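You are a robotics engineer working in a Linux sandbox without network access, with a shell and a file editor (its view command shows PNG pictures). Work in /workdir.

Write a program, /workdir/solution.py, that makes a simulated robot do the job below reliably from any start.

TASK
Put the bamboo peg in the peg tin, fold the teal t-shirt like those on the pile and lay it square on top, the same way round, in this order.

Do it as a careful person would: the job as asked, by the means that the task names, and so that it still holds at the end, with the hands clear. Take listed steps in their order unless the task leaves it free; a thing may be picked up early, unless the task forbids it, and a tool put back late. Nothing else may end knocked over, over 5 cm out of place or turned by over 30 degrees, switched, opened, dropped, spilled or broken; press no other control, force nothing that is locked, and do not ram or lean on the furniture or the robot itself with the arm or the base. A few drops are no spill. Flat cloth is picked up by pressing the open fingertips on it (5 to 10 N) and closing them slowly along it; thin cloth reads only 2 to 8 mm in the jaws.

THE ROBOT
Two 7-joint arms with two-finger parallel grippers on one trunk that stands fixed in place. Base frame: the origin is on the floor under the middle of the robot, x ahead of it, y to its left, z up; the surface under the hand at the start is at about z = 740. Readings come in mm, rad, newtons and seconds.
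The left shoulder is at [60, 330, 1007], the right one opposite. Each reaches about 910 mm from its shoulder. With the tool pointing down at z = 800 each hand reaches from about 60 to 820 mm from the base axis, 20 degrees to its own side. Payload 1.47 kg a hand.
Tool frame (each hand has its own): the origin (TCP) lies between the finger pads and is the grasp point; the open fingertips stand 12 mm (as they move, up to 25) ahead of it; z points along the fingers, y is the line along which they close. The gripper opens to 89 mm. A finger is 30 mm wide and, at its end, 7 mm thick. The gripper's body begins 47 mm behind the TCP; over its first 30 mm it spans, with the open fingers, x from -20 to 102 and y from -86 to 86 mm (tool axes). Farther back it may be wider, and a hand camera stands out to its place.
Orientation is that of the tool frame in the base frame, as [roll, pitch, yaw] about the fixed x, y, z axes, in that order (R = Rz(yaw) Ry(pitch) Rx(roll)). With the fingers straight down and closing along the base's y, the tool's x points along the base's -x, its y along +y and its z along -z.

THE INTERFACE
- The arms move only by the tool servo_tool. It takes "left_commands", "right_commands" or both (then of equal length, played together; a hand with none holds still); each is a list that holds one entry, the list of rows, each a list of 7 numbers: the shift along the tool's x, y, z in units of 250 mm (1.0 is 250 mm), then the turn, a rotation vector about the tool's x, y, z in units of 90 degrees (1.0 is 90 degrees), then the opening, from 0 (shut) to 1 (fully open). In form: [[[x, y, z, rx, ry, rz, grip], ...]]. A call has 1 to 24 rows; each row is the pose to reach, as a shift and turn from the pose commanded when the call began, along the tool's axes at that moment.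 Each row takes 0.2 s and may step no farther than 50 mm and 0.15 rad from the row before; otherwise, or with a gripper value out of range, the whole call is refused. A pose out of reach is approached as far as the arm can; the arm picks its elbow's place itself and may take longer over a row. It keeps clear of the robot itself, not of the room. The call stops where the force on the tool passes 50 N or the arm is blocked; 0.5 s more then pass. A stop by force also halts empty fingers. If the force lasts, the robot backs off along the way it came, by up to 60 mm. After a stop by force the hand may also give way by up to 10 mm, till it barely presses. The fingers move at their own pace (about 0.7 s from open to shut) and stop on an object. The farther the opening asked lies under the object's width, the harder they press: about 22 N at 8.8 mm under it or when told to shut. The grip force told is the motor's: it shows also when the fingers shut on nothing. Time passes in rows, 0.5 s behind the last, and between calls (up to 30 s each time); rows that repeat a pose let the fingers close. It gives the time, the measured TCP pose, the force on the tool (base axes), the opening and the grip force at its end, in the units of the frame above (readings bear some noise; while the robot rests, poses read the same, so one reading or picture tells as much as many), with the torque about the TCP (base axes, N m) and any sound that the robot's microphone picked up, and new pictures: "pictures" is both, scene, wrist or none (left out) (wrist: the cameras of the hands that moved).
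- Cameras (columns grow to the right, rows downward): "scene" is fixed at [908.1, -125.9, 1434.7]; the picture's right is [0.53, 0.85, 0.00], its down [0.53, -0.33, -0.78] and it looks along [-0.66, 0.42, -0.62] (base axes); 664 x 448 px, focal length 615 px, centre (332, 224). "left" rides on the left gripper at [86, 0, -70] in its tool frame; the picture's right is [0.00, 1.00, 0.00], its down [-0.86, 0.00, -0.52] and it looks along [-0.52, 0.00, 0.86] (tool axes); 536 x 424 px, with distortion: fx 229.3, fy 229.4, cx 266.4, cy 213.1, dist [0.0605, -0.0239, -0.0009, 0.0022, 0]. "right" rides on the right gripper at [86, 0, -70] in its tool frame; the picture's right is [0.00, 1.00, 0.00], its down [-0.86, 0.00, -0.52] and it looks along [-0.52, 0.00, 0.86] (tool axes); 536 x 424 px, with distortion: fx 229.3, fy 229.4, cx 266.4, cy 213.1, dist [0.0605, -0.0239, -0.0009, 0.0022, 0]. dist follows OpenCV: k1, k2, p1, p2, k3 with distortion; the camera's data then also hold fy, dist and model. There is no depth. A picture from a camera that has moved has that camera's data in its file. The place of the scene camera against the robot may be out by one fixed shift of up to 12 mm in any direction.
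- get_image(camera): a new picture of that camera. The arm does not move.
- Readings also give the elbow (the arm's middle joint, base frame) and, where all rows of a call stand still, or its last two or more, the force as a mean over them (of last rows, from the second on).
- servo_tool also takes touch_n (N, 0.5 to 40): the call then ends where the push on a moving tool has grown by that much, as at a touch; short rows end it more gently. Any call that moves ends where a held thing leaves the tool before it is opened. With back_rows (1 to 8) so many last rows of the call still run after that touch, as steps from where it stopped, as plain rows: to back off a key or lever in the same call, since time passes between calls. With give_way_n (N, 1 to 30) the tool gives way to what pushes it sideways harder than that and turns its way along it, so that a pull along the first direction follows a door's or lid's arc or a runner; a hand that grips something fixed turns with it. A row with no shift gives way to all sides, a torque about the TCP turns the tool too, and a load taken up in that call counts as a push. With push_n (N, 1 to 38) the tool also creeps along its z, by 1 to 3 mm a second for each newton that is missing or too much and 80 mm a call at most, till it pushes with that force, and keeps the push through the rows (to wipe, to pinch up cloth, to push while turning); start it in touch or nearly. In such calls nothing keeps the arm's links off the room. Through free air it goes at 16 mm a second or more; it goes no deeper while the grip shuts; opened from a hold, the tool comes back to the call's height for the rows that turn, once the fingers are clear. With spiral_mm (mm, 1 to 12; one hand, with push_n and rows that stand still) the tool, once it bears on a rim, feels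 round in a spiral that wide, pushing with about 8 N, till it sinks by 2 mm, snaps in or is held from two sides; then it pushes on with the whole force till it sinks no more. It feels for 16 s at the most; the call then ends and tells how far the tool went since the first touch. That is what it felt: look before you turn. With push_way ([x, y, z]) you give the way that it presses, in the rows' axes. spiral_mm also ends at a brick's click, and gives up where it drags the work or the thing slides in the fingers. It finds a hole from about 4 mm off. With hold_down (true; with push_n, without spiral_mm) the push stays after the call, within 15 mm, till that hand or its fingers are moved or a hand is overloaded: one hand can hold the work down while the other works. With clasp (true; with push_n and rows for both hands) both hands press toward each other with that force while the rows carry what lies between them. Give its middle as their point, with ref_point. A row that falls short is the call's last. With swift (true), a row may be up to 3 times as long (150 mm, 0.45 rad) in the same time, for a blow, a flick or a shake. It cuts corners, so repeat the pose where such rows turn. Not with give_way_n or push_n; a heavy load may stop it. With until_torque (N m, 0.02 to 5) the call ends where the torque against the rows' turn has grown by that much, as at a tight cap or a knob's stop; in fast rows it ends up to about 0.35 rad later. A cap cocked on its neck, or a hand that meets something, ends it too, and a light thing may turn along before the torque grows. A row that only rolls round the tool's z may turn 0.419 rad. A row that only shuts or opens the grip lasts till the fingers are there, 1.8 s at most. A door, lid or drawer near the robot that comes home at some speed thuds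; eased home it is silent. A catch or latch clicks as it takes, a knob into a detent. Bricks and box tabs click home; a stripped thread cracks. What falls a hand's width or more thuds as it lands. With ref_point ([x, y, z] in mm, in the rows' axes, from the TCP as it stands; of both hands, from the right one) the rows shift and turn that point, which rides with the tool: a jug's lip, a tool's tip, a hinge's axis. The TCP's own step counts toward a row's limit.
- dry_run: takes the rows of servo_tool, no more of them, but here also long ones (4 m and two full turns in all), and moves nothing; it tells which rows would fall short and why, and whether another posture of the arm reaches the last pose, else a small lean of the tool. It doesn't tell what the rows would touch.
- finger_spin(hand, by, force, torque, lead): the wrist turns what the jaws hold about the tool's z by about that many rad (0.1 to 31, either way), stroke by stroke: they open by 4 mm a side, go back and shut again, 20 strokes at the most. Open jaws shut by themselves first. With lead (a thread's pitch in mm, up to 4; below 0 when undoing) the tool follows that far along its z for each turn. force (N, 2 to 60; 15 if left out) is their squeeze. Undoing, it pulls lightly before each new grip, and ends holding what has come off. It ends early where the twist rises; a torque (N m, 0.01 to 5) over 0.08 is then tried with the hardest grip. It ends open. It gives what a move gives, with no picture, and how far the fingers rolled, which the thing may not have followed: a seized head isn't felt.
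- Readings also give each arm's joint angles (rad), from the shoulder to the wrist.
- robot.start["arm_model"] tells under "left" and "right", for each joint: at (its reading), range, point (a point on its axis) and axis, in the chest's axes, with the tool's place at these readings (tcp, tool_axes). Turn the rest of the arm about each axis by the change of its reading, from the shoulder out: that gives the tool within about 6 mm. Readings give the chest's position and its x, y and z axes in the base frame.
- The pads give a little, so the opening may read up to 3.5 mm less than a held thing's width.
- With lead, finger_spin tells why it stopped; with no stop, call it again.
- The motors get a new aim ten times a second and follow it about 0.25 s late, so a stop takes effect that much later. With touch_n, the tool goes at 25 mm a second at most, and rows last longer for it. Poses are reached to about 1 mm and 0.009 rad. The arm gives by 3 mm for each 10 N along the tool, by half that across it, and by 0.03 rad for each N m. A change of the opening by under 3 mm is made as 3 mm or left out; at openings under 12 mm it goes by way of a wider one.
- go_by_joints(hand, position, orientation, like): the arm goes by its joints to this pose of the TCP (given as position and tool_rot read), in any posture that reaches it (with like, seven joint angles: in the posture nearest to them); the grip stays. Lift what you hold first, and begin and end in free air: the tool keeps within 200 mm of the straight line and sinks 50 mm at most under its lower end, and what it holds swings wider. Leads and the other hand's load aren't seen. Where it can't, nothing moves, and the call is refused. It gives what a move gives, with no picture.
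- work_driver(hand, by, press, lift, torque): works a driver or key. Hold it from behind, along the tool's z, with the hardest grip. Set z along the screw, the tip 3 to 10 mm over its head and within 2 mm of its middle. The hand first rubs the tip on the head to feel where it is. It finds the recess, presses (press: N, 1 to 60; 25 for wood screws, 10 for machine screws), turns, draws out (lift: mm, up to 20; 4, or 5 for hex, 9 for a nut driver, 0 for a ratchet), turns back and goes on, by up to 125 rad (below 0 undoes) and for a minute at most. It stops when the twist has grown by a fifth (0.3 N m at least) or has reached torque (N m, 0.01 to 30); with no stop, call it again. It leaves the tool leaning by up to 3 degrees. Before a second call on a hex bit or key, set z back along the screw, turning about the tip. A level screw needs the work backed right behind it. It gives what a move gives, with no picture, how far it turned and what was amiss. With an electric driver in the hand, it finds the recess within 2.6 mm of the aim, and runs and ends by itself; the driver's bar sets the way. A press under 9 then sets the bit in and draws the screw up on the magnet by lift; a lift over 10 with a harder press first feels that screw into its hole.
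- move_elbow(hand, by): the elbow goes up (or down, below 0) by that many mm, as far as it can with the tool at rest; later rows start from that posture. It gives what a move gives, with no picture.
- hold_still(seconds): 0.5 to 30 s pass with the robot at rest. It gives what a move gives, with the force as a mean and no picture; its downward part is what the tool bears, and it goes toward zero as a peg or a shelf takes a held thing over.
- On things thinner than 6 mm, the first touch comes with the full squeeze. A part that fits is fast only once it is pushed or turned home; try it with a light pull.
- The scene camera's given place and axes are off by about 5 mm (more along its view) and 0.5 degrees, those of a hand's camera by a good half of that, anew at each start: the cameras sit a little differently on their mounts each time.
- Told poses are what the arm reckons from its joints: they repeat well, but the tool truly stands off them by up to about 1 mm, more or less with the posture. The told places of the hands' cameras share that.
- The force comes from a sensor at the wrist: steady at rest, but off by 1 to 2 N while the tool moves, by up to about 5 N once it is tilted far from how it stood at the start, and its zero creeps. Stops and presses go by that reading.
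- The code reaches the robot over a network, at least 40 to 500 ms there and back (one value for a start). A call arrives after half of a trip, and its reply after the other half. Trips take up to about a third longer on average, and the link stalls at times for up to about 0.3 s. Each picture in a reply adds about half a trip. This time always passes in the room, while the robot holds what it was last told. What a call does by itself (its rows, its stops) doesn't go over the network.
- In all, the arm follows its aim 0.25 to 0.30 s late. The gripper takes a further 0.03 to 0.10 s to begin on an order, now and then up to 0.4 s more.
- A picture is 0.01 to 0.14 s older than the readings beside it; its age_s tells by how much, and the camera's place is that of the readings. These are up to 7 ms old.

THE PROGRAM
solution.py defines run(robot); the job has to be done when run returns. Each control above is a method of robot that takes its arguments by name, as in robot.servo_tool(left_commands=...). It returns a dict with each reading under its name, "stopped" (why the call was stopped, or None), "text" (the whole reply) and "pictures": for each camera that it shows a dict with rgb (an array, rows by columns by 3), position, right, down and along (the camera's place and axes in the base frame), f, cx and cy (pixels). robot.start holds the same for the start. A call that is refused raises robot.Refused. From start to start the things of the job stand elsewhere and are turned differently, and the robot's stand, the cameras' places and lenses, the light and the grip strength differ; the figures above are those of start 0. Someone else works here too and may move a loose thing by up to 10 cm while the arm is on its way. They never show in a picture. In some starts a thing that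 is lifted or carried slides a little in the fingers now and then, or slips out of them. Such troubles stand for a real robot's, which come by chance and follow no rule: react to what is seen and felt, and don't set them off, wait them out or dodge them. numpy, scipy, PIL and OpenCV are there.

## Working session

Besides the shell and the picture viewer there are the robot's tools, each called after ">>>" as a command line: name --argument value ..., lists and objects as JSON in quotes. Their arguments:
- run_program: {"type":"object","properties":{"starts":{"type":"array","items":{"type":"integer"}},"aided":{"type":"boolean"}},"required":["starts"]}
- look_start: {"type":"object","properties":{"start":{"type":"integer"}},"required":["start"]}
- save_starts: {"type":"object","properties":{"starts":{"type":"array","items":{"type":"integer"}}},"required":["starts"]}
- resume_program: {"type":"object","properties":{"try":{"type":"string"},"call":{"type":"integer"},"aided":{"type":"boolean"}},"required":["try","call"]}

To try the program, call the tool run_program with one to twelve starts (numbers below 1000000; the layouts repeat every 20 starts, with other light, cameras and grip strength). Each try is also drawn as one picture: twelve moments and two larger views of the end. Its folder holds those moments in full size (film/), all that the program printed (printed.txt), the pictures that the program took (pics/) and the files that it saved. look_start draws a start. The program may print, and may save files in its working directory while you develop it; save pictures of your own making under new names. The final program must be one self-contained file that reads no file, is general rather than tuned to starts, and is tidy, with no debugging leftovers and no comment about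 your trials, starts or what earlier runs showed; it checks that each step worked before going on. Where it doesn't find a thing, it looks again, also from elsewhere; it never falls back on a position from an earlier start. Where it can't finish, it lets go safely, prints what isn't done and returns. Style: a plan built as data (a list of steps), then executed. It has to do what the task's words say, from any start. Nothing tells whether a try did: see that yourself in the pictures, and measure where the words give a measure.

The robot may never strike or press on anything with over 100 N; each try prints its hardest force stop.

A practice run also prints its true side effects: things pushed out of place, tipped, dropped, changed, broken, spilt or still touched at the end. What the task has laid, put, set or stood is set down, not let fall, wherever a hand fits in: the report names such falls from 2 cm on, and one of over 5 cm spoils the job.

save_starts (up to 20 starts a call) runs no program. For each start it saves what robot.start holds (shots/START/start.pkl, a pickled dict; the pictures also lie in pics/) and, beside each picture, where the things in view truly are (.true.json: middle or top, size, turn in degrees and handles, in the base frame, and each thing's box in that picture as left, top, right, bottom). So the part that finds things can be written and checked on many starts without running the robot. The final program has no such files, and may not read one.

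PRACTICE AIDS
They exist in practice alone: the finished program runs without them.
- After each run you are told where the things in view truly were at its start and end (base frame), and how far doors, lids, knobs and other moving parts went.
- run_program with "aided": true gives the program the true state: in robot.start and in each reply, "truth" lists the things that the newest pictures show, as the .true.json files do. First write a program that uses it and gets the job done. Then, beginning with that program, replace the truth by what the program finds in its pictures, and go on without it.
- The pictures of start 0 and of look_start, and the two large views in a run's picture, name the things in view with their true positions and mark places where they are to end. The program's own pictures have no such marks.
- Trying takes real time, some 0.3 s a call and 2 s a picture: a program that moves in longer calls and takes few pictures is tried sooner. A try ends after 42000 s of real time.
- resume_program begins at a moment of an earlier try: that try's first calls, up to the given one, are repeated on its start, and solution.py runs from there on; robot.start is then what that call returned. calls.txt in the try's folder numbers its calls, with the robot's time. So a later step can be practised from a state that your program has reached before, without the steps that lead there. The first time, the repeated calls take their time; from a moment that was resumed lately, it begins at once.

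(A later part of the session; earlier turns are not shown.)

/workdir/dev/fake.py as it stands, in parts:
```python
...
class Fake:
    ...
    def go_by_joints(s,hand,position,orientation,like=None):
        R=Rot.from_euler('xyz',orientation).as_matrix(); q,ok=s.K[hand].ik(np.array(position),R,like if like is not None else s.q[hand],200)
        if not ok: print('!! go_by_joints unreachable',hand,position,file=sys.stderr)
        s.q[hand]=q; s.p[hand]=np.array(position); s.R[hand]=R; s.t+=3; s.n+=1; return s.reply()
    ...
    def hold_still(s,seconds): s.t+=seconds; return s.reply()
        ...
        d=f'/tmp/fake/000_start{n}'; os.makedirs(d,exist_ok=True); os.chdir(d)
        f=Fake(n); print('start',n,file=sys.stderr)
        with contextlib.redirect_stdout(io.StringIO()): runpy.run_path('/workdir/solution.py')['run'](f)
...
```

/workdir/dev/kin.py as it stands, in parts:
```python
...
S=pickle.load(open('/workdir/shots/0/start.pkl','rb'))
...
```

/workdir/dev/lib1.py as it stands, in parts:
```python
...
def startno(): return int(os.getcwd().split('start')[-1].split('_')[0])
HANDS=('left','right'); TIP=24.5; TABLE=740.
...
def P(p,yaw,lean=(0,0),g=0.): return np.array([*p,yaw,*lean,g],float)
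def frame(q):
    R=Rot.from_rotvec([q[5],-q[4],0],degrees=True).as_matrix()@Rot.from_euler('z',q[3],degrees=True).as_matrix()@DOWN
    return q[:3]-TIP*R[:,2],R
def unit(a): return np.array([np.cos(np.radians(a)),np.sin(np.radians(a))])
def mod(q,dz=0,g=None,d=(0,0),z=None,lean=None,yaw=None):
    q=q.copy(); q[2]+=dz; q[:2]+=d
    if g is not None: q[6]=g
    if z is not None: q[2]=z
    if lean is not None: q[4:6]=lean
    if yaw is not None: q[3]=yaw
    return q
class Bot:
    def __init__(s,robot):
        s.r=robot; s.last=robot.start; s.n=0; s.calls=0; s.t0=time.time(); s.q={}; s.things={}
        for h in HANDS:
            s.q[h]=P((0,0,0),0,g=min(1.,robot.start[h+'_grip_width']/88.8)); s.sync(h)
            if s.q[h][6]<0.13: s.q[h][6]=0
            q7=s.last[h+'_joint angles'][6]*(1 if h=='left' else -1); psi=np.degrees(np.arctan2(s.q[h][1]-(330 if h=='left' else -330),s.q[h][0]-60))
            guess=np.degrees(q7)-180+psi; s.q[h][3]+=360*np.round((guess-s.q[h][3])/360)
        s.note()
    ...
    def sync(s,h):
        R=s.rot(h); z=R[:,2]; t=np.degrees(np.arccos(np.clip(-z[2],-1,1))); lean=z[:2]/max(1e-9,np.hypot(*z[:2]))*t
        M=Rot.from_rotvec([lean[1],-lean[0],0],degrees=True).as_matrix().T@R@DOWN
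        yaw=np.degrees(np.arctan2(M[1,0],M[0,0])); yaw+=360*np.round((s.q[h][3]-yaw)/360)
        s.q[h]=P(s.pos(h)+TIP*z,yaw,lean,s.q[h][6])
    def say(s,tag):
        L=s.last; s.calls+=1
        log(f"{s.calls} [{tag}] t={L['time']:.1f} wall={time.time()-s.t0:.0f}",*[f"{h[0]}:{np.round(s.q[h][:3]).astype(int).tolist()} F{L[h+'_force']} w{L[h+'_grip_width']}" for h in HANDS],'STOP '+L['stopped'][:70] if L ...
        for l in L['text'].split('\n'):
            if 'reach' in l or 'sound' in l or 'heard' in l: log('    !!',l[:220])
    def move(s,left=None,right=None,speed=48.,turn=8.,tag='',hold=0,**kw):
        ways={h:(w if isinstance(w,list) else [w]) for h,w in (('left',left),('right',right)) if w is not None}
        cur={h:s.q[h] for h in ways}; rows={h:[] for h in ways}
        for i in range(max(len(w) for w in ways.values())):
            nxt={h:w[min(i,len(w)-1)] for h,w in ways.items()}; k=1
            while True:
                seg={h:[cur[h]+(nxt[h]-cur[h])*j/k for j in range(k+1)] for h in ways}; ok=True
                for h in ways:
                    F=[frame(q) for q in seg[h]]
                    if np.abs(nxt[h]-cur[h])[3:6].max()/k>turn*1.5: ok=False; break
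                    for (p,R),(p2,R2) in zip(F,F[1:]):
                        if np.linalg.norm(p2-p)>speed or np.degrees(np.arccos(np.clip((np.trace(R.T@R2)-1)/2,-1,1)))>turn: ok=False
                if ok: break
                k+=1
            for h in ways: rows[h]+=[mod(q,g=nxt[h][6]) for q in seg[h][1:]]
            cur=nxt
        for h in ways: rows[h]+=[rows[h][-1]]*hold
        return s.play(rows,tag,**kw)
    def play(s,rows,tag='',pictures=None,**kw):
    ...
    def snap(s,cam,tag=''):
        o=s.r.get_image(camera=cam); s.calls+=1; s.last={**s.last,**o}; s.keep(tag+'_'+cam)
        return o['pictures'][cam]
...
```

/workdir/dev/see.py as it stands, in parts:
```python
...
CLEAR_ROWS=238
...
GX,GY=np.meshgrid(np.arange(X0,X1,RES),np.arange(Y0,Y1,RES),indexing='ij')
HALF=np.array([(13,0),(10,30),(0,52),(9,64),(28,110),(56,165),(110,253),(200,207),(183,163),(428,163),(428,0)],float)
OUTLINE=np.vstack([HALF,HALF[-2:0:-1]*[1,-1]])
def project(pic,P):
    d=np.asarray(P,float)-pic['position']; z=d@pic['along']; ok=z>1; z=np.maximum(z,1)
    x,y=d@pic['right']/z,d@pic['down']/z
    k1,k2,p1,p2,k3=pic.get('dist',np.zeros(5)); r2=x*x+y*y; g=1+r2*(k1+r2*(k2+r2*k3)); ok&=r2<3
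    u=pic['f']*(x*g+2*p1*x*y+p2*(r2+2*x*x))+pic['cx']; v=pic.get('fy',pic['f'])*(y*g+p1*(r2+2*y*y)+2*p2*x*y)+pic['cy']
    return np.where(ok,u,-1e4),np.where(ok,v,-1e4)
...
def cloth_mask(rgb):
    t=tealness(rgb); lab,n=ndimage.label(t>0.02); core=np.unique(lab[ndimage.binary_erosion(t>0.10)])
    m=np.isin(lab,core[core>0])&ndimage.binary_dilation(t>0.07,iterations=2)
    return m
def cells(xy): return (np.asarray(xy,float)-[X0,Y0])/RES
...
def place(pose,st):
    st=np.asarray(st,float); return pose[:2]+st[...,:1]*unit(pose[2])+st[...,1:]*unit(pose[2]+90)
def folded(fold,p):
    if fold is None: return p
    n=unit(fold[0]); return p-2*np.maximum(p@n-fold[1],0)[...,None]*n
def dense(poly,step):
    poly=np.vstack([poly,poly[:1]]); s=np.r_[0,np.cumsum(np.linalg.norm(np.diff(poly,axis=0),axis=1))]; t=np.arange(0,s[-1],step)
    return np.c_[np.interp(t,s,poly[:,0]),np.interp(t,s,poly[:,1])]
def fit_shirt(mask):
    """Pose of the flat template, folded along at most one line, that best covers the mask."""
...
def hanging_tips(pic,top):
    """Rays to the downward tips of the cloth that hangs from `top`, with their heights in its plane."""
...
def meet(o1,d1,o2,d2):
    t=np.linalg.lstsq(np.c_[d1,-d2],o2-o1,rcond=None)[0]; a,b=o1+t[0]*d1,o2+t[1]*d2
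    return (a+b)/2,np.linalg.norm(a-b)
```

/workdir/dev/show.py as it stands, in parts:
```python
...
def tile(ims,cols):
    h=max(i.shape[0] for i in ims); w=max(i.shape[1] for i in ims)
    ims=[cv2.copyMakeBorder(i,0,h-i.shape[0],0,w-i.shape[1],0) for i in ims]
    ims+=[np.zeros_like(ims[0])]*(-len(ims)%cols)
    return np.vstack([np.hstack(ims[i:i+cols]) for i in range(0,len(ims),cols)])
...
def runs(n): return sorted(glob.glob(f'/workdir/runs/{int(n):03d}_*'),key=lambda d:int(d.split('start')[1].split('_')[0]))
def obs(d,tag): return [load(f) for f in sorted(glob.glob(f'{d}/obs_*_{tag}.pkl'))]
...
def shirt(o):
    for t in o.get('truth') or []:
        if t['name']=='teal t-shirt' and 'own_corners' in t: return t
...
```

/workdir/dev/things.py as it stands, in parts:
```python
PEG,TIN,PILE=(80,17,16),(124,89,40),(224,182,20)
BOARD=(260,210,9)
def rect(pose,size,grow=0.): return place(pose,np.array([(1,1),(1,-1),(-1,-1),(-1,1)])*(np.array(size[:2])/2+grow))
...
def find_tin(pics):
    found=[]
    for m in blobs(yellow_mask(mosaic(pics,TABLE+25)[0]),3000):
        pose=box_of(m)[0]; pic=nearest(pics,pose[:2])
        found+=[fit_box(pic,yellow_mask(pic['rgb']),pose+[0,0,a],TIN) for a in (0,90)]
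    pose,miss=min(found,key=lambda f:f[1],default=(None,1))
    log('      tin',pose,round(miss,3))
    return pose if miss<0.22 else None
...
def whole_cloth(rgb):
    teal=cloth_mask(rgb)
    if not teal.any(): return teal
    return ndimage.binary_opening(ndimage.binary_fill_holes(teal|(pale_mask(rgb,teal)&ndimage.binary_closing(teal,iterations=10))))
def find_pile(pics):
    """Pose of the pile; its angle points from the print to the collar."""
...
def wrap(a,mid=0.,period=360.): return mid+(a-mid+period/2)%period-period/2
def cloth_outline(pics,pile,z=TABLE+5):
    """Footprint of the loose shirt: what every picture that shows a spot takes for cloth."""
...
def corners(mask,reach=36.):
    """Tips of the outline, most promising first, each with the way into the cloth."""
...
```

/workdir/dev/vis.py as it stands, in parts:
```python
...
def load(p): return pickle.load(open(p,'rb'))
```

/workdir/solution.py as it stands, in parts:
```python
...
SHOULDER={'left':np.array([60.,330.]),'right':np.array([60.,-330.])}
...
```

View /workdir/v/a.jpg

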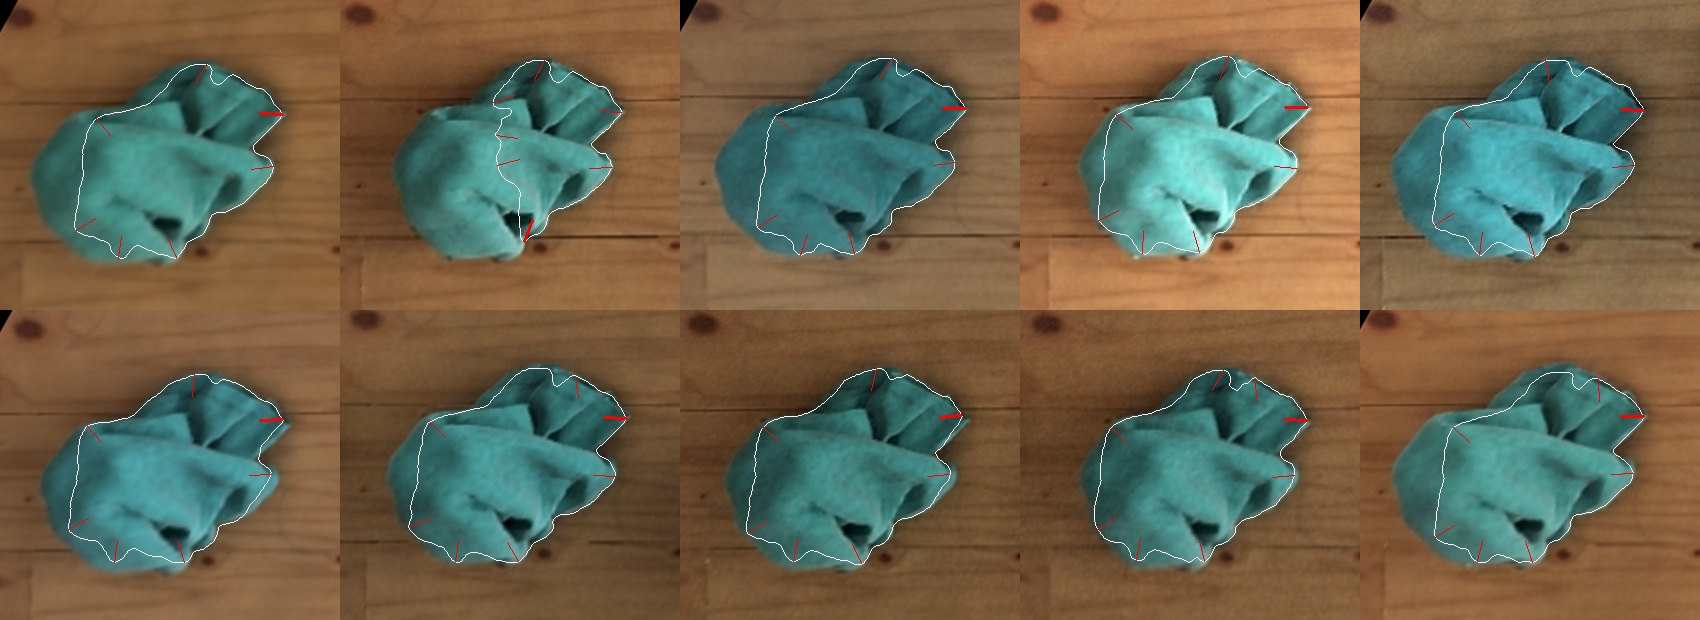

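```bash
cd /workdir; cat >> dev/things.py <<'E'
def colour_gains(pic):
    """Gains that give the table's wood one standard colour, whatever the camera's cast and exposure."""
    u,v=project(pic,np.dstack([GX,GY,np.full(GX.shape,TABLE)])[50::4,::4]); ok=(u>0)&(u<pic['rgb'].shape[1]-1)&(v>0)&(v<CLEAR_ROWS)
    c=pic['rgb'][v[ok].astype(int),u[ok].astype(int)].astype(float)
    return np.array([165,117,75])/np.median(c[c[:,0]>1.1*c[:,1]],axis=0)
def balanced(pic,gains): return {**pic,'rgb':(pic['rgb']*gains).clip(0,255).astype(np.uint8)}
E
cat > /tmp/f.py <<'E'
import sys,json,glob,pickle; sys.path.insert(0,'dev')
for f in ('lib1','see','things'): exec(open(f'dev/{f}.py').read())
from show import tile,lab,runs,obs,shirt,ortho
np.set_printoptions(precision=2,suppress=True)
log=lambda *a:None; ims=[]
for d in runs(6):
    o=obs(d,'survey')[0]; V=[o['pictures'][c] for c in HANDS]; G=[colour_gains(p) for p in V]; V=[balanced(p,g) for p,g in zip(V,G)]; pile=find_pile(V); m=cloth_outline(V,pile); y0=shirt(o)['centre'][1]
    C=corners(m); print(*G,[((p-[0,y0]).round().tolist(),round(np.degrees(np.arctan2(*n[::-1]))),round(s)) for p,n,s in C[:2]])
    if d[-1] in '01278':
      for p in V:
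        im=np.ascontiguousarray(p['rgb'][:,:,::-1]); cv2.drawContours(im,cv2.findContours(whole_cloth(p['rgb']).astype('u1'),cv2.RETR_LIST,1)[0],-1,(0,0,255),1); ims.append(im[30:260])
cv2.imwrite('v/a.jpg',tile(ims,3))
E
python3 /tmp/f.py
```

```text
[1.17 1.16 1.21] [1.27 1.29 1.34] [([445.0, -112.0], 86, 183), ([393.0, -103.0], 98, 162)]
[1.31 1.36 1.44] [1.17 1.21 1.23] [([450.0, -111.0], 90, 183), ([394.0, -102.0], 95, 160)]
[1.05 1.02 0.94] [1.25 1.16 1.04] [([451.0, -113.0], 89, 184), ([399.0, -103.0], 100, 157)]
[1.26 1.22 1.15] [0.9  0.93 0.93] [([451.0, -118.0], 89, 187), ([397.0, -108.0], 92, 161)]
[1.36 1.3  1.19] [1.21 1.07 0.99] [([451.0, -112.0], 90, 186), ([397.0, -102.0], 97, 158)]
[1.13 1.11 1.04] [1.26 1.23 1.14] [([451.0, -112.0], 93, 189), ([396.0, -100.0], 92, 153)]
[1.33 1.3  1.32] [1.42 1.38 1.34] [([454.0, -115.0], 91, 189), ([395.0, -105.0], 89, 166)]
[1.38 1.27 1.19] [1.42 1.43 1.47] [([454.0, -112.0], 91, 189), ([395.0, -98.0], 88, 148)]
[1.17 1.21 1.21] [1.31 1.31 1.32] [([450.0, -117.0], 89, 186), ([389.0, -104.0], 85, 151)]
[1.17 1.19 1.17] [1.16 1.21 1.23] [([452.0, -113.0], 87, 185), ([397.0, -103.0], 93, 157)]
```

View /workdir/v/a.jpg

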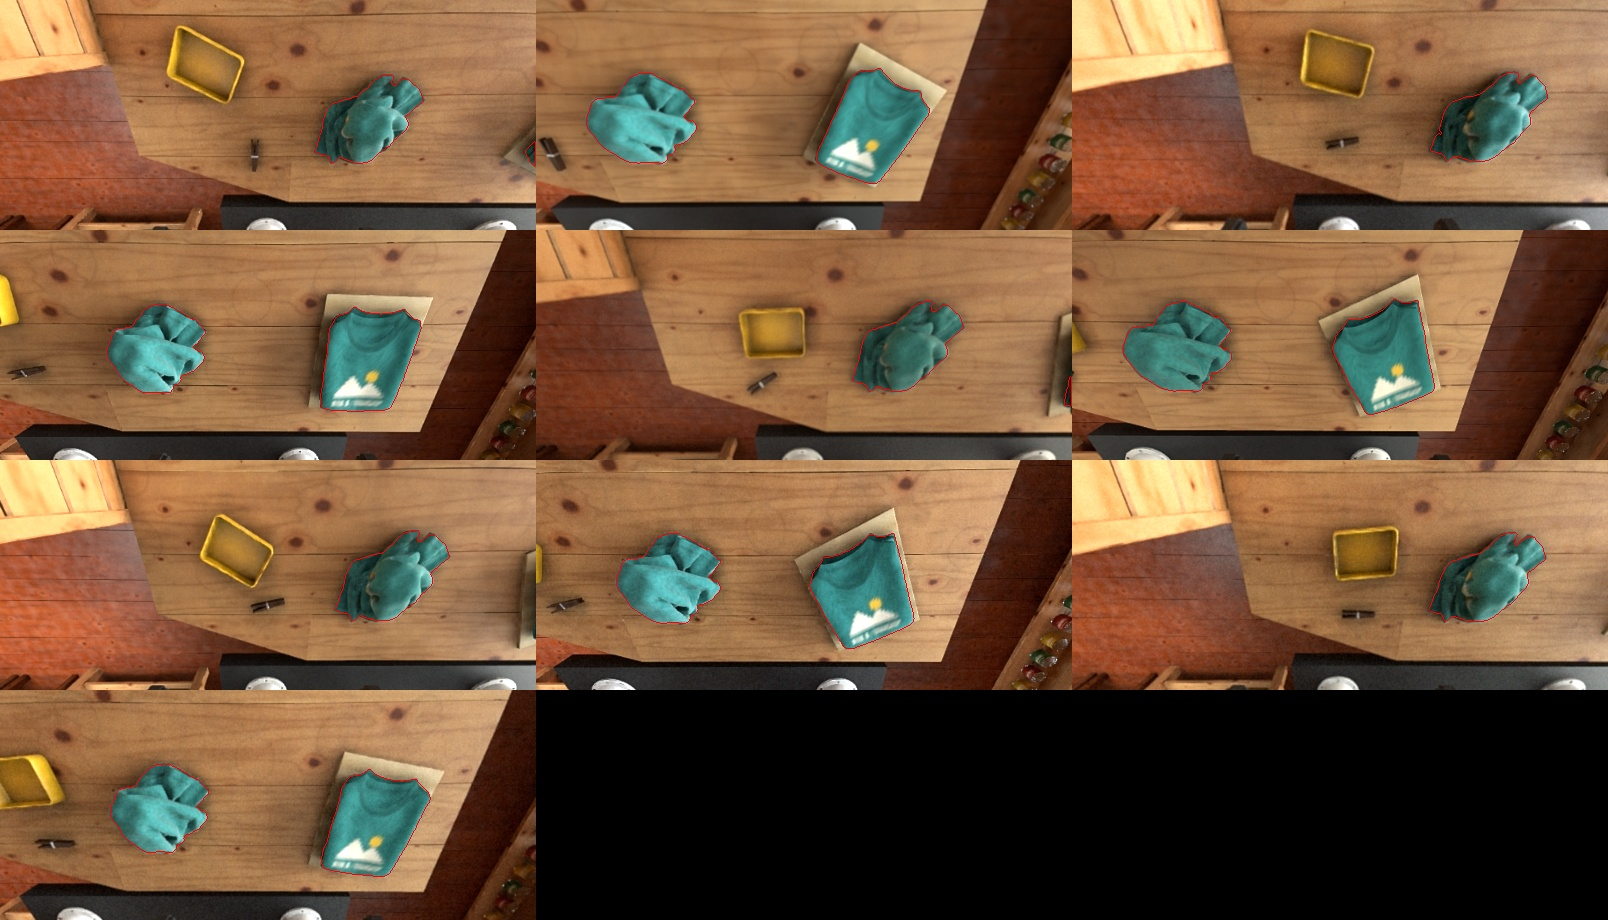

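```bash
cd /workdir; for d in runs/005_*; do echo -n "${d##*start} "; head -1 $d/log.txt | tr -d "\n'"; grep -E '\[(hem_close|hemup|sleeve_close|sleevein|end_close|half|packet_close|packetup)\]' $d/log.txt | sed -E 's/^[0-9]+ \[([a-z_]+)\].* w([0-9.]+) r:.* w([0-9.]+) ?(.*)/ \1 \2,\3 \4/' | cut -c1-60| tr -d '\n'; echo; done; grep -h '!!' runs/005_*/log.txt | cut -c1-200 | sort | uniq -c | sort -rn | head; grep -E 'hem_pre|hem_close|sleeve_pre|sleeve_close' runs/005_start2/log.txt | cut -c1-40
```

```text
16 (x, midpar, diag, collar_tilt) hem_close 3.2,4.1  hemup 3.2,3.5  sleeve_close 4.3,88.4  sleevein 4.1,88.4  sleeve_close 88.7,2.3  sleevein 88.7,2.3  end_close 2.9,1.7  half 2.9,1.7  packet_close 88.7,5.2  packetup 88.7,5.2 
19 (x, corner, x, collar_y) hem_close 0.0,7.2  hemup 0.0,3.6  sleeve_close 9.6,88.8  sleevein 9.2,88.8 STOP stopped in row 3 (left hand): the fo sleeve_close 88.8,8.8  sleevein 88.8,7.6  end_close 0.0,3.6  half 0.0,3.6  packet_close 88.8,2.0  packetup 88.8,1.6 
2 (x, corner, diag, collar) hem_close 3.6,6.0  hemup 3.6,3.6  sleeve_close 7.2,88.8  sleevein 7.2,88.8  sleeve_close 88.8,5.2  sleevein 88.8,5.2  end_close 4.4,4.0  half 4.0,4.0  packet_close 88.4,4.4  packetup 88.4,4.4 
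22 (y, mid, diag, fold) hem_close 3.2,3.2  hemup 3.2,3.2  sleeve_close 2.9,88.7  sleevein 2.9,88.7  sleeve_close 88.7,3.6  sleevein 88.7,3.6  end_close 3.6,3.6  half 2.5,3.6  packet_close 88.7,0.0  packetup 88.7,0.0 
24 (x, mid, y, twodiag) hem_close 3.2,3.2  hemup 3.2,2.7  sleeve_close 6.8,88.8  sleevein 4.9,88.8  sleeve_close 88.8,4.1  sleevein 88.8,4.1  end_close 2.4,2.7  half 2.4,2.7  packet_close 8.1,7.3  packetup 8.1,6.8 
25 (x, mid, x, fold) hem_close 3.2,4.4  hemup 3.2,4.0  sleeve_close 3.2,88.8  sleevein 3.2,88.8  sleeve_close 88.8,3.6  sleevein 88.8,3.6  end_close 2.4,4.4  half 2.4,4.0  packet_close 88.8,2.0  packetup 88.8,2.0 
29 (diag, mid, y, fold) hem_close 4.1,4.1  hemup 4.1,4.1  sleeve_close 4.4,88.7  sleevein 4.1,88.7  sleeve_close 88.4,4.1  sleevein 88.4,3.7  end_close 2.0,7.5  half 2.0,4.4  packet_close 88.7,0.0  packetup 88.7,0.0 
36 (diag, corner, y, fold_tilt) hem_close 4.5,4.5  hemup 4.5,4.5  sleeve_close 7.3,88.9  sleevein 7.3,88.9  sleeve_close 88.9,7.7  sleevein 88.9,7.3  end_close 6.6,7.7  half 3.1,7.3  packet_close 88.9,0.3  packetup 88.9,0.0 STOP stopped in row 4 (right hand): the h
39 (diag, midpar, x, fold_y) hem_close 5.2,5.2  hemup 4.9,4.9  sleeve_close 3.8,88.9  sleevein 3.5,88.9  sleeve_close 88.9,4.9  sleevein 88.9,4.5  end_close 3.1,3.8  half 3.1,3.5  packet_close 88.9,7.3  packetup 88.9,6.6 
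4 (diag, corner, x, two) hem_close 5.2,5.2  hemup 5.2,5.2  sleeve_close 6.8,88.8  sleevein 6.8,88.8  sleeve_close 88.8,8.0  sleevein 88.8,7.6  end_close 3.2,4.4  half 3.2,4.0  packet_close 6.8,4.4  packetup 4.4,4.4 
5 (diag, corner, x, collar) hem_close 6.1,4.0  hemup 4.7,4.0  sleeve_close 6.5,88.9  sleevein 6.5,88.9  sleeve_close 88.9,6.5  sleevein 88.9,6.5  end_close 2.9,3.2  half 2.5,3.2  packet_close 88.9,2.2  packetup 88.9,2.2 
9 (y, corner, y, collar) hem_close 2.7,2.4  hemup 2.7,2.0  sleeve_close 4.4,88.7  sleevein 4.4,88.7  sleeve_close 88.7,3.7  sleevein 88.7,3.1  end_close 3.7,2.4  half 3.7,2.4  packet_close 88.4,4.4  packetup 88.4,4.1 
      1     !! right hand out of reach, approached as far as the arm can: row 4 (row 4: the arm is stretched; short by 8.0 mm and 0.0 rad)
      1     !! right hand out of reach, approached as far as the arm can: row 13 (row 13: joint 4 at its end (1 is at the shoulder); short by 9.0 mm and 0.017 rad)
      1     !! right hand out of reach, approached as far as the arm can: row 12 (row 12: joint 4 at its end (1 is at the shoulder); short by 9.0 mm and 0.017 rad)
      1     !! right hand out of reach, approached as far as the arm can: row 12 (row 12: joint 2, 4 at its end (1 is at the shoulder); short by 5.0 mm and 0.017 rad)
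      1     !! right hand out of reach, approached as far as the arm can: row 12 (row 12: joint 2, 4 at its end (1 is at the shoulder); short by 21.0 mm and 0.035 rad)
      1     !! right hand out of reach, approached as far as the arm can: row 1 (row 1: the arm is stretched; short by 11.0 mm and 0.0 rad)
      1     !! left hand out of reach, approached as far as the arm can: row 5 (row 5: the arm would meet the robot's body; short by 34.0 mm and 0.0 rad)
      1     !! left hand out of reach, approached as far as the arm can: row 5 (row 5: joint 1 at its end (1 is at the shoulder); short by 43.0 mm and 0.0 rad)
      1     !! left hand out of reach, approached as far as the arm can: row 4 (row 4: the arm would meet the robot's body; short by 15.0 mm and 0.0 rad)
      1     !! left hand out of reach, approached as far as the arm can: row 2 (row 2: the arm is stretched; short by 22.0 mm and 0.0 rad)
16 [hem_pre] t=47.4 wall=825 l:[553, 255
17 [hem_close] t=55.8 wall=1098 l:[555, 
24 [sleeve_pre] t=78.1 wall=1455 l:[396,
25 [sleeve_close] t=86.3 wall=1720 l:[39
29 [sleeve_pre] t=96.7 wall=1935 l:[432,
30 [sleeve_close] t=100.4 wall=2054 l:[4
```

```bash
cd /workdir; python3 - <<'E'
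s=open('dev/see.py').read()
s=s.replace("""    m=np.isin(lab,core[core>0])&ndimage.binary_dilation(t>0.07,iterations=2)
""","""    m=np.isin(lab,core[core>0])&ndimage.binary_dilation(t>0.05,iterations=2)
""")
open('dev/see.py','w').write(s)
s=open('dev/lib1.py').read()
s=s.replace("for h in ways: rows[h]+=[mod(q,g=nxt[h][6]) for q in seg[h][1:]]","for h in ways: rows[h]+=[mod(q,g=nxt[h][6]) for q in seg[h][1:]]")
s=s.replace("ways={h:(w if isinstance(w,list) else [w]) for h,w","ways={h:[eased(h,q) for q in (w if isinstance(w,list) else [w])] for h,w")
s=s.replace("class Bot:","""SHOULDER={'left':np.array([60.,330.,1007.]),'right':np.array([60.,-330.,1007.])}
def heading(h,xy): d=np.asarray(xy[:2])-SHOULDER[h][:2]; return np.degrees(np.arctan2(d[1],d[0]))
def eased(h,q):
    q=q.copy(); out=unit(heading(h,q))
    for _ in range(40):
        r=np.linalg.norm(q[:3]-235*frame(q)[1][:,2]-SHOULDER[h])
        if 250<=r<=712: break
        q[4:6]+=out*(1 if r>712 else -1)
    return q
class Bot:""")
open('dev/lib1.py','w').write(s)
E
cat > dev/common.py <<'E'
def by_joints(b,h,q):
    p,R=frame(q); psi=heading(h,q); k=1 if h=='left' else -1
    like=[-k*np.radians(psi),0.1,0,1.8,0,1.3,k*np.radians(q[3]+180-psi)]
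    b.last=b.r.go_by_joints(hand=h,position=list(map(float,p)),orientation=list(map(float,Rot.from_matrix(R).as_euler('xyz'))),like=list(map(float,like)))
    b.q[h]=mod(q,g=b.q[h][6]); b.sync(h); b.say('joints')
def pics(b): return [balanced(p,b.gains[c]) for c,p in b.last['pictures'].items() if c!='scene']
def width(b,h): return b.last[h+'_grip_width']
def angle(v): return np.degrees(np.arctan2(v[1],v[0]))
def gap(pose,size,p):
    d=p-pose[:2]; q=np.abs(np.stack([d@unit(pose[2]),d@unit(pose[2]+90)],-1))-np.array(size[:2])/2
    return np.linalg.norm(np.maximum(q,0),axis=-1)+np.minimum(q.max(-1),0)
def free_spot(pile,tin):
    pts=np.vstack([dense(OUTLINE,15.),[(s,t) for s in range(60,420,60) for t in (-110,-55,0,55,110)]])
    def merit(pose):
        p=place(pose,pts)
        return min(gap(pile,BOARD,p).min(),gap(tin,TIN,p).min(),45)-0.5*abs(pose[2])-0.03*abs(pose[1])+0.25*pose[0]
    return max((np.array([x,y,a],float) for x in (210,225,240) for y in range(-100,220,8) for a in (-8,-4,0,4,8)),key=merit)
def survey(b):
    by_joints(b,'left',P((470,330,1170),-180)); by_joints(b,'right',P((470,-230,1170),-180))
    b.move(left=mod(b.q['left'],g=1),right=mod(b.q['right'],g=1),tag='survey',pictures='wrist')
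    b.gains={h:colour_gains(b.last['pictures'][h]) for h in HANDS}; V=pics(b)
    b.tin,b.pile=find_tin(V),find_pile(V); b.spot=free_spot(b.pile,b.tin); log('spot',b.spot)
    return V
def look(b,tag,x=490):
    c=b.spot[1]
    b.move(**{h:[mod(b.q[h],z=max(b.q[h][2],860)),P((x,c+k*150,1150),-180,g=1)] for h,k in (('left',1),('right',-1))},tag=tag,pictures='both')
    return pics(b)
def tip_rise(g): return np.interp(g*89,[0,22,44,67,89],[24.5,25.3,23.7,19.5,12.2])-TIP
def pinch(b,tag,z=739.5,**T):
    """T: hand -> (pose with opening, unit vector to the finger that stays put, or zeros)."""
    b.move(**{h:[mod(b.q[h],z=max(b.q[h][2],830),g=q[6]),mod(q,z=830)] for h,(q,n) in T.items()},tag=tag+'_pre'); rows={}
    for h,(q,n) in T.items():
        q=eased(h,mod(q,z=z)); g=q[6]; n=np.asarray(n,float)
        rows[h]=[mod(q,z=a) for a in (790,760,748)]+[mod(q,dz=tip_rise(g))]*2
        rows[h]+=[mod(q,dz=tip_rise(g*f),g=g*max(f-.25,0),d=n*g*42*(1-f)) for f in (1,.75,.5,.25,0)]+[mod(q,g=0,d=n*g*42)]
    b.play(rows,tag+'_close',pictures='wrist')
def arc(q0,p1,h,n=8,lean=None,yaw=None):
    q1=mod(q0,lean=lean,yaw=yaw); q1[:3]=p1; out=[]
    for t in np.linspace(0,np.pi,n+1)[1:]:
        q=q0+(q1-q0)*(1-np.cos(t))/2; q[3:6]=(q0+(q1-q0)*t/np.pi)[3:6]; q[2]+=h*np.sin(t); out.append(q)
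    return out
def release(b,tag,g=0.4,pictures='wrist',**D):
    b.move(**{h:[mod(b.q[h],g=g,d=np.array(d)*f,dz=z) for f,z in ((.15,0),(.3,0),(.6,1),(.9,8),(1,40),(1,80))] for h,d in D.items()},tag=tag,pictures=pictures)
def hang(b,V,how):
    tip,n,_=corners(cloth_outline(V,b.pile))[0]; yaw=wrap(angle(n),-200,360) if 0 else wrap(angle(n),heading('right',tip)-180); xy=tip+n*19; log('corner',tip,n,yaw)
    top=np.array([430,-10,1470 if how=='rot' else 1400.]); zl=top[2]-470
    b.move(left=[P((430,330,1100),-135,g=1),P((340,top[1]+270,zl),-90,(0,-75),.8)],right=P((*xy,900),yaw,g=.55),tag='turn')
    pinch(b,'heap',z=740,right=(P((*xy,0),yaw,g=.55),(0,0)))
    if how=='rot': way=[P((*xy,980),yaw),P((440,top[1],1200),-200,(0,15)),P((430,top[1],1380),-100,(0,50)),P(top,-90,(0,80))]
    else: way=[P((*xy,980),yaw),P((440,top[1],1200),-270,(0,15)),P(top,-270,(0,45))]
    b.move(right=way,tag='lift',hold=4); b.last=b.r.hold_still(seconds=1.0)
    return top
def catch(b,top):
    def shot(tag): return balanced(b.snap('left',tag),b.gains['left'])
    A=shot('hangA'); b.move(left=mod(b.q['left'],d=(170,0)),tag='hangB',pictures='both'); B=pics(b)[0]
    found=[meet(A['position'],d1,B['position'],d2) for d1,_ in hanging_tips(A,top) for d2,_ in hanging_tips(B,top)]
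    found=[p for p,g in found if g<14 and np.linalg.norm(p[:2]-top[:2])<150]; log('tips',found)
    own=b.own(); true=own[:2][own[:2,2].argmin()]; p=min(found,key=lambda p:p[2]) if found else true
    if FAKE: p=true=top-[40,-50,485]
    if np.linalg.norm(p-true)>35: log('   CHEAT',p,true); p=true
    z=frame(P(p,-90,(0,-75)))[1][:,2]; up=(top-p)/np.linalg.norm(top-p)
    b.move(left=P(p+up*18-z*90,-90,(0,-75),.8),tag='near',pictures='wrist'); C=pics(b)[0]
    near=[C['position']+d*((p-C['position'])@d) for d,_ in hanging_tips(C,top)]; near=[x for x in near if np.linalg.norm(x-p)<30]
    if near: p=min(near,key=lambda x:np.linalg.norm(x-p))
    log('aim',p,'true',b.own()[:2][b.own()[:2,2].argmin()])
    q=P(p+up*18+z*17,-90,(0,-75),.8); b.move(left=[q,mod(q,dz=.3),*[mod(q,g=0,dz=.3*i) for i in range(4)]],tag='catch',pictures='wrist')
    return np.linalg.norm(p+up*18-top)
def lay_across(b,span):
    R0,L0=b.q['right'],b.q['left']; edge=rect(b.pile,BOARD)[:,1].max(); c=max(b.spot[1]+20,edge+40+span/2); way=[[],[]]; m0=(R0[:3]+L0[:3])/2
    for f in (0.25,0.5,0.75,1):
        u=np.array([0,-np.sin(f*np.pi/2),np.cos(f*np.pi/2)])*(span-25)/2; m=m0+(np.array([470,c,1170])-m0)*f-[0,0,25*np.sin(f*np.pi)]
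        way[0].append(P(m-u,L0[3],(0,L0[5]+(-35-L0[5])*f))); way[1].append(P(m+u,R0[3],(0,R0[5]+(35-R0[5])*f)))
    b.move(left=way[0],right=way[1],tag='spread',pictures='scene'); w=span/2-3
    path=[(610,1070,30),(600,960,20),(460,825,10),(300,762,5)]
    b.move(left=[P((x,c+w,z),L0[3],(0,-t)) for x,z,t in path],right=[P((x,c-w,z),R0[3],(0,t)) for x,z,t in path],tag='lay1')
    release(b,'rel1',g=.45,pictures=None,left=(0,15),right=(0,-12))
def top_edge(t): return np.interp(abs(t),HALF[3:7,1],HALF[3:7,0])
def shoulder_lay(b,V,tg):
    m=cloth_outline(V,b.pile); err,pose,fold=fit_shirt(m); log('fit',round(err,3),pose,fold)
    if FAKE: pose,fold=np.array([480,b.spot[1]-130,140.]),None
    G=[]
    for k in (1,-1):
        e=np.array([top_edge(tg),k*tg]); p,p2=folded(fold,place(pose,[e+[5,0],e+[25,0]])); G.append((p,(p2-p)/np.linalg.norm(p2-p)))
    G.sort(key=lambda g:heading('right',g[0])*0+g[0][1]+0.3*g[0][0],reverse=True); a=angle(G[0][0]-G[1][0])-90
    pinch(b,'shoulders',**{h:(P((*p,0),wrap(angle(n)+90,-90+a,180),g=.5),n) for h,(p,n) in zip(HANDS,G)})
    sg=top_edge(tg)+26; S=b.spot; L=428-sg; mid=(b.q['left'][:2]+b.q['right'][:2])/2
    def both(xy,z,a,lean): return [P((*(xy+unit(a+90)*k*(tg-1)),z),-90+a,unit(a)*lean) for k in (1,-1)]
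    def on(s,z,lean): return both(place(S,(s,0)),z,S[2],lean)
    way=[both(mid,860,a,0),both(mid+[30,0],1040,a*.7,0),on(330,740+L+40,10),on(455,740+L+25,20)]
    b.move(left=[w[0] for w in way],right=[w[1] for w in way],tag='shup',pictures='scene',hold=2)
    way=[on(450,740+L-50,20),on(400,740+L-150,15),on(240,830,5),on(sg+50,765,0),on(sg,750,0)]
    b.move(left=[w[0] for w in way],right=[w[1] for w in way],tag='lay2',speed=40,pictures='both')
    return sg
def local(pose,xy): d=np.asarray(xy)-pose[:2]; return np.stack([d@unit(pose[2]),d@unit(pose[2]+90)],-1)
def profile(b,V,pose):
    m=cloth_outline(V,b.pile,TABLE+8); st=local(pose,np.c_[GX[m],GY[m]])
    log('profile s',st[:,0].min().round(),st[:,0].max().round(),[(s,int(st[k,1].min()),int(st[k,1].max())) for s in (50,120,190,260,330,400) for k in [abs(st[:,0]-s)<4] if k.any()])
    return st
E
cat > dev/e5.py <<'E'
FAKE=os.getcwd().startswith('/tmp')
VAR={ # hang, grip t, order, sleeve point, hem s, T, half, transfer
 120:('rot',165,'sh','mid',408,88,'loops',('x',.55,9)), 121:('rot',150,'hs','mid',408,84,'edge',('x',.75,9)),
 122:('rot',180,'sh','top',408,84,'single',('y',.9,9)), 123:('norot',165,'sh','low',408,88,'edge',('x',.55,14)),
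 125:('rot',195,'sh','direct',408,84,'loops',('x',.75,14)), 127:('norot',180,'sh','mid',370,84,'single_y',('y',.6,9)),
 128:('rot',165,'sh','direct',408,88,'edge',('y',.9,14)), 129:('norot',150,'hs','top',370,88,'loops',('x',.65,9)),
 136:('rot',180,'hs','low',408,84,'single',('x',.65,14)), 126:('rot',165,'sh','mid',370,80,'edge',('x',.55,9)),
 124:('rot',180,'sh','mid',408,84,'single_y',('x',.75,9)), 140:('norot',195,'sh','top',408,80,'loops',('y',.6,14))}
def carry_over(b,h,pose,k,exit_,T,tag):
    out=unit(pose[2]+90)*k; r=exit_[1]-T; end=place(pose,(exit_[0],k*(2*T+12-exit_[1])))
    b.move(**{h:arc(b.q[h],(*end,754 if r<70 else 760),.75*r,6 if r<70 else 9,lean=out*30)},tag=tag+'_in',pictures='both')
    release(b,tag+'_rel',**{h:-out*28})
def flip(b,h,pose,k,edge,n,T,tag,g=.45,inset=5):
    edge,n=np.array(edge,float),np.array(n,float)/np.linalg.norm(n); p,p2=place(pose,[(edge+n*inset)*[1,k],(edge+n*(inset+1))*[1,k]])
    pinch(b,tag,**{h:(P((*p,0),wrap(angle(p2-p)+90,-180,180),g=g),p2-p)})
    carry_over(b,h,pose,k,edge+n*(inset+g*42),T,tag)
def park(b,h): k=1 if h=='left' else -1; b.move(**{h:[mod(b.q[h],z=max(b.q[h][2],860)),P((470,b.spot[1]+k*350,960),-180,g=.45)]},tag='park')
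def side_folds(b,pose,order,point,hs,T):
    for h,k in (('left',1),('right',-1)):
        park(b,HANDS[k>0])
        for o in order:
            if o=='h': flip(b,h,pose,k,(hs,163),(0,-1),T,'hem')
            elif point!='direct': flip(b,h,pose,k,*dict(mid=((155,230),(-46,-90)),top=((123,246),(-20,-90)),low=((187,213),(-46,-90)))[point],T,'sleeve')
def half_fold(b,pose,st,how):
    s1=np.percentile(st[:,0],99.5); s0=st[:,0].min(); end=st[(st[:,0]>s1-45)&(st[:,0]<s1-15),1]; up=st[(st[:,0]>60)&(st[:,0]<200),1]
    if FAKE: s0,s1,end,up=0,428,np.array([-88,88]),np.array([-88,88])
    u,v=unit(pose[2]),unit(pose[2]+90); lo,hi=end.min(),end.max(); t0,t1=(lo+hi)/2,(up.min()+up.max())/2; a=pose[2]
    if how=='loops': T={h:(P((*place(pose,(s1-20,t-k*6)),0),-180+a,-v*k*8,.5),-v*k) for h,k,t in (('left',1,hi),('right',-1,lo))}; tab=20
    if how=='edge': T={h:(P((*place(pose,(s1-6,t0+k*60)),0),y+a,-v*k*12,.5),-u) for h,k,y in (('left',1,-90),('right',-1,-270))}; tab=27
    if how=='single': T=dict(right=(P((*place(pose,(s1-6,t0)),0),-270+a,g=.5),-u)); tab=27
    if how=='single_y': T=dict(right=(P((*place(pose,(s1-20,t0)),0),-180+a,g=.85),(0,0))); tab=20
    if 'left' not in T: park(b,'left')
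    pinch(b,'end',z=740.5,**T); s=s0+25+tab
    b.move(**{h:arc(b.q[h],(*(b.q[h][:2]+u*(s-s1+tab)+v*(t1-t0)),768),140,12,lean=u*22+T[h][0][4:6]) for h in T},tag='half',pictures='both')
    release(b,'half_rel',**{h:-u*28 for h in T})
def transfer(b,pose,st,way,g,push):
    s0,s1=st[:,0].min(),st[:,0].max(); mid=st[(st[:,0]>s0+40)&(st[:,0]<s1-30),1]; t0=(mid.min()+mid.max())/2; u=unit(pose[2])
    if FAKE: s0,s1,t0=0,216,0
    park(b,'left'); yaw=pose[2]+(-270 if way=='x' else -180); s=s0+2+g*44 if way=='x' else s0+35; tab=s-s0+(g*42 if way=='x' else 0)
    q=P((*place(pose,(s,t0)),756),yaw,u*5*(way=='x'),g); b.move(right=[mod(q,z=860),q],tag='packet_pre'); n=u*(way=='x')
    b.play(dict(right=[mod(q,dz=.3*(i%2)) for i in range(2)]+[mod(q,g=g*max(f-.25,0),d=n*g*42*(1-f)) for f in (1,.75,.5,.25,0)]+[mod(q,g=0,d=n*g*42,dz=.3)]),'packet_close',push_n=push,pictures='both')
    R=s1-s0-tab; pile=b.pile; U=unit(pile[2]); top=791; turn=pile[2]-pose[2]; q=b.q['right']
    b.move(right=[mod(q,z=740+R*.6,d=u*R*.25),mod(q,z=740+R,d=u*R*.8,lean=(0,0)),mod(q,z=top+R+30,d=u*R*.8,lean=(0,0))],tag='packetup',speed=35,pictures='both')
    near=-(s1-s0)/2; b.move(left=P((*(q[:2]+u*R*.8+[0,260]),960),-90,(0,-70),1),tag='watch',pictures='wrist')
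    def at(s,z,t): return P((*place(pile,(s,0)),z),yaw+turn,-U*t)
    b.move(right=[at(near-10,top+R+30,0)],hold=3,tag='overpile',speed=35,pictures='both')
    b.move(right=[at(near-10+(R+10)*np.sin(t),top+16+(R-16)*np.cos(t),22*t/1.57) for t in np.linspace(0,np.pi/2,8)],tag='place',speed=35,pictures='both')
    release(b,'place_rel',g=.5,right=U*(tab+5))
    b.move(left=P((430,pile[1]+420,1000),-90,(0,-25),1),right=[mod(b.q['right'],z=950),P((*place(pile,(20,0)),1060),-180+pile[2],g=1)],tag='final',pictures='both')
def run(robot):
    np.set_printoptions(precision=1,suppress=True); b=Bot(robot); how,tg,order,point,hs,T,half,tr=v=VAR[startno()]; log(v)
    V=survey(b); top=hang(b,V,how)
    for i in range(3):
        span=catch(b,top)
        if width(b,'left')>1: break
        b.move(left=[mod(b.q['left'],g=.8,dz=.3*j) for j in range(3)]+[mod(b.q['left'],g=.8,d=(0,120)),P((340,top[1]+270,top[2]-470),-90,(0,-75),.8)],tag='again')
    lay_across(b,span); V=look(b,'look1'); sg=shoulder_lay(b,V,tg); pose=b.spot
    if point=='direct':
        for h,k in (('left',1),('right',-1)):
            carry_over(b,h,pose,k,np.array([sg,tg]),T,'direct')
            if k>0: park(b,'left')
        V=look(b,'look2'); profile(b,V,pose)
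    else:
        release(b,'rel2',**{h:-unit(pose[2])*28 for h in HANDS}); V=look(b,'look2')
        err,p,fold=fit_shirt(cloth_outline(V,b.pile)); log('fit',round(err,3),p,fold)
        if abs(wrap(p[2]-pose[2]))<15 and np.linalg.norm(p[:2]-pose[:2])<50: pose=p
    side_folds(b,pose,order,point,hs,T); V=look(b,'look3'); st=profile(b,V,pose)
    again=[(h,k,(k*st[abs(st[:,0]-hs+10)<8,1]).max()) for h,k in (('left',1),('right',-1)) if not FAKE]; again=[x for x in again if x[2]>T+30]
    for h,k,t in again: park(b,HANDS[k>0]); flip(b,h,pose,k,(hs,t),(0,-1),T-14-(163-t)/2,'hem2')
    if again: V=look(b,'look3b'); st=profile(b,V,pose)
    half_fold(b,pose,st,half); V=look(b,'look4',420); st=profile(b,V,pose); transfer(b,pose,st,*tr)
E
cat dev/lib1.py dev/see.py dev/things.py dev/common.py dev/e5.py > solution.py
python3 - <<'E'
s=open('/workdir/dev/fake.py').read()
s=s.replace("f=Fake(n); print","""import glob; src=[x for x in glob.glob('/workdir/runs/00[56]_start*') if int(x.split('start')[1])%20==n%20]
        f=Fake(n); o=pickle.load(open(sorted(src)[-1]+'/obs_000_survey.pkl','rb')); f.start['pictures']={**f.start['pictures'],**o['pictures']}; f.start['pictures']={k:f.start['pictures'][k] for k in ('left','right','scene')}; print""")
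open('/workdir/dev/fake.py','w').write(s)
E
python3 dev/fake.py 120 121 122 123 125 127 128 129 136 126 124 140 2>&1 | cut -c1-200; grep -h spot /tmp/fake/000_start1[234]*/log.txt | tr '\n' ' '
```

```text
start 120
   time 148 calls 54
start 121
   time 150 calls 54
start 122
   time 150 calls 55
start 123
!! call 39 row 1 right unreachable [647. -13. 882.] [ 0.8  1.2 -0.4  0.5 -0.1  1.7  0.6]
   time 145 calls 53
start 125
!! call 31 row 1 left unreachable [647.  13. 882.] [ 0.8  1.2 -0.4  0.5 -0.1  1.7  0.6]
   time 138 calls 50
start 127
!! call 38 row 6 right unreachable [608.  42. 856.] [ 0.8  1.3 -0.4  0.4 -0.1  1.7  0.7]
!! call 39 row 1 right unreachable [608.  42. 882.] [ 0.8  1.2 -0.4  0.4 -0.   1.8  0.6]
   time 144 calls 54
start 128
!! call 31 row 1 left unreachable [640.   7. 882.] [ 0.8  1.2 -0.4  0.5 -0.1  1.7  0.7]
   time 140 calls 50
start 129
!! call 34 row 5 right unreachable [609.  27. 815.] [ 0.8  1.3 -0.3  0.4 -0.1  1.7  0.7]
!! call 35 row 1 right unreachable [609.  27. 855.] [ 0.8  1.2 -0.5  0.5 -0.   1.7  0.6]
   time 144 calls 53
start 136
   time 151 calls 55
start 126
!! call 39 row 6 right unreachable [577.  24. 855.] [ 0.8  1.3 -0.3  0.4 -0.   1.9  0.8]
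!! call 40 row 1 right unreachable [577.  24. 881.] [ 0.8  1.3 -0.4  0.3  0.   2.   0.7]
!! call 41 row 1 right unreachable [ 490.  -82. 1174.] [ 0.3  0.8  1.9  0.3 -1.6  2.4  0.7]
!! call 42 row 1 right unreachable [619. -55. 814.] [ 0.2  1.5  1.8  0.3 -1.6  1.8  2.3]
!! call 43 row 1 right unreachable [591. -51. 801.] [ 0.3  1.5  1.8  0.3 -1.6  1.8  2.3]
!! call 44 row 1 right unreachable [239.  -2. 790.] [ 1.   1.5  1.6  0.3 -1.8  2.1  3. ]
!! call 45 row 1 right unreachable [216.   2. 882.] [ 1.3  1.4  2.6  0.3 -3.   2.4  3. ]
!! call 47 row 1 right unreachable [ 406.  -71. 1152.] [ 0.4  0.8  1.9  0.3 -1.6  2.5  1. ]
!! call 48 row 1 right unreachable [234.  65. 780.] [ 1.1  1.5  1.4  0.3 -1.4  2.1  3. ]
!! call 49 row 1 right unreachable [270.  60. 809.] [ 1.   1.4  1.1  0.3 -1.2  2.1  3. ]
!! call 51 row 1 right unreachable [ 380.   11. 1012.] [ 0.7  1.1  1.8  0.3 -1.6  2.4  2.7]
!! call 52 row 1 right unreachable [ 254. -331.  982.] [-0.2  0.8  1.7  0.2 -1.2  2.8  1.6]
!! call 53 row 1 right unreachable [ 440. -273.  830.] [ 0.1  1.5  1.7  0.2 -1.6  2.4  1.6]
!! call 54 row 1 right unreachable [ 484. -260.  920.] [ 0.1  1.3  1.7  0.2 -1.6  2.5  1.6]
   time 149 calls 54
start 124
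!! call 35 row 6 right unreachable [349. 203. 861.] [ 1.2  1.2 -0.2  0.5 -0.   1.9  0.5]
!! call 36 row 1 right unreachable [349. 203. 861.] [ 1.2  1.2 -0.3  0.5 -0.   1.9  0.5]
   time 149 calls 55
start 140
   time 143 calls 53
spot [240.  60.   0.] spot [240.  -4.   0.] spot [225.  60.   0.] spot [240.  -4.   0.] spot [210. 124.   4.] spot [240.  12.   0.] spot [210.  68.  -8.] spot [240.  44.   0.] spot [240. -60.   8.] spot [240.  36.   0.] spot [240.  92.   0.] spot [240.  60.   0.] 
```

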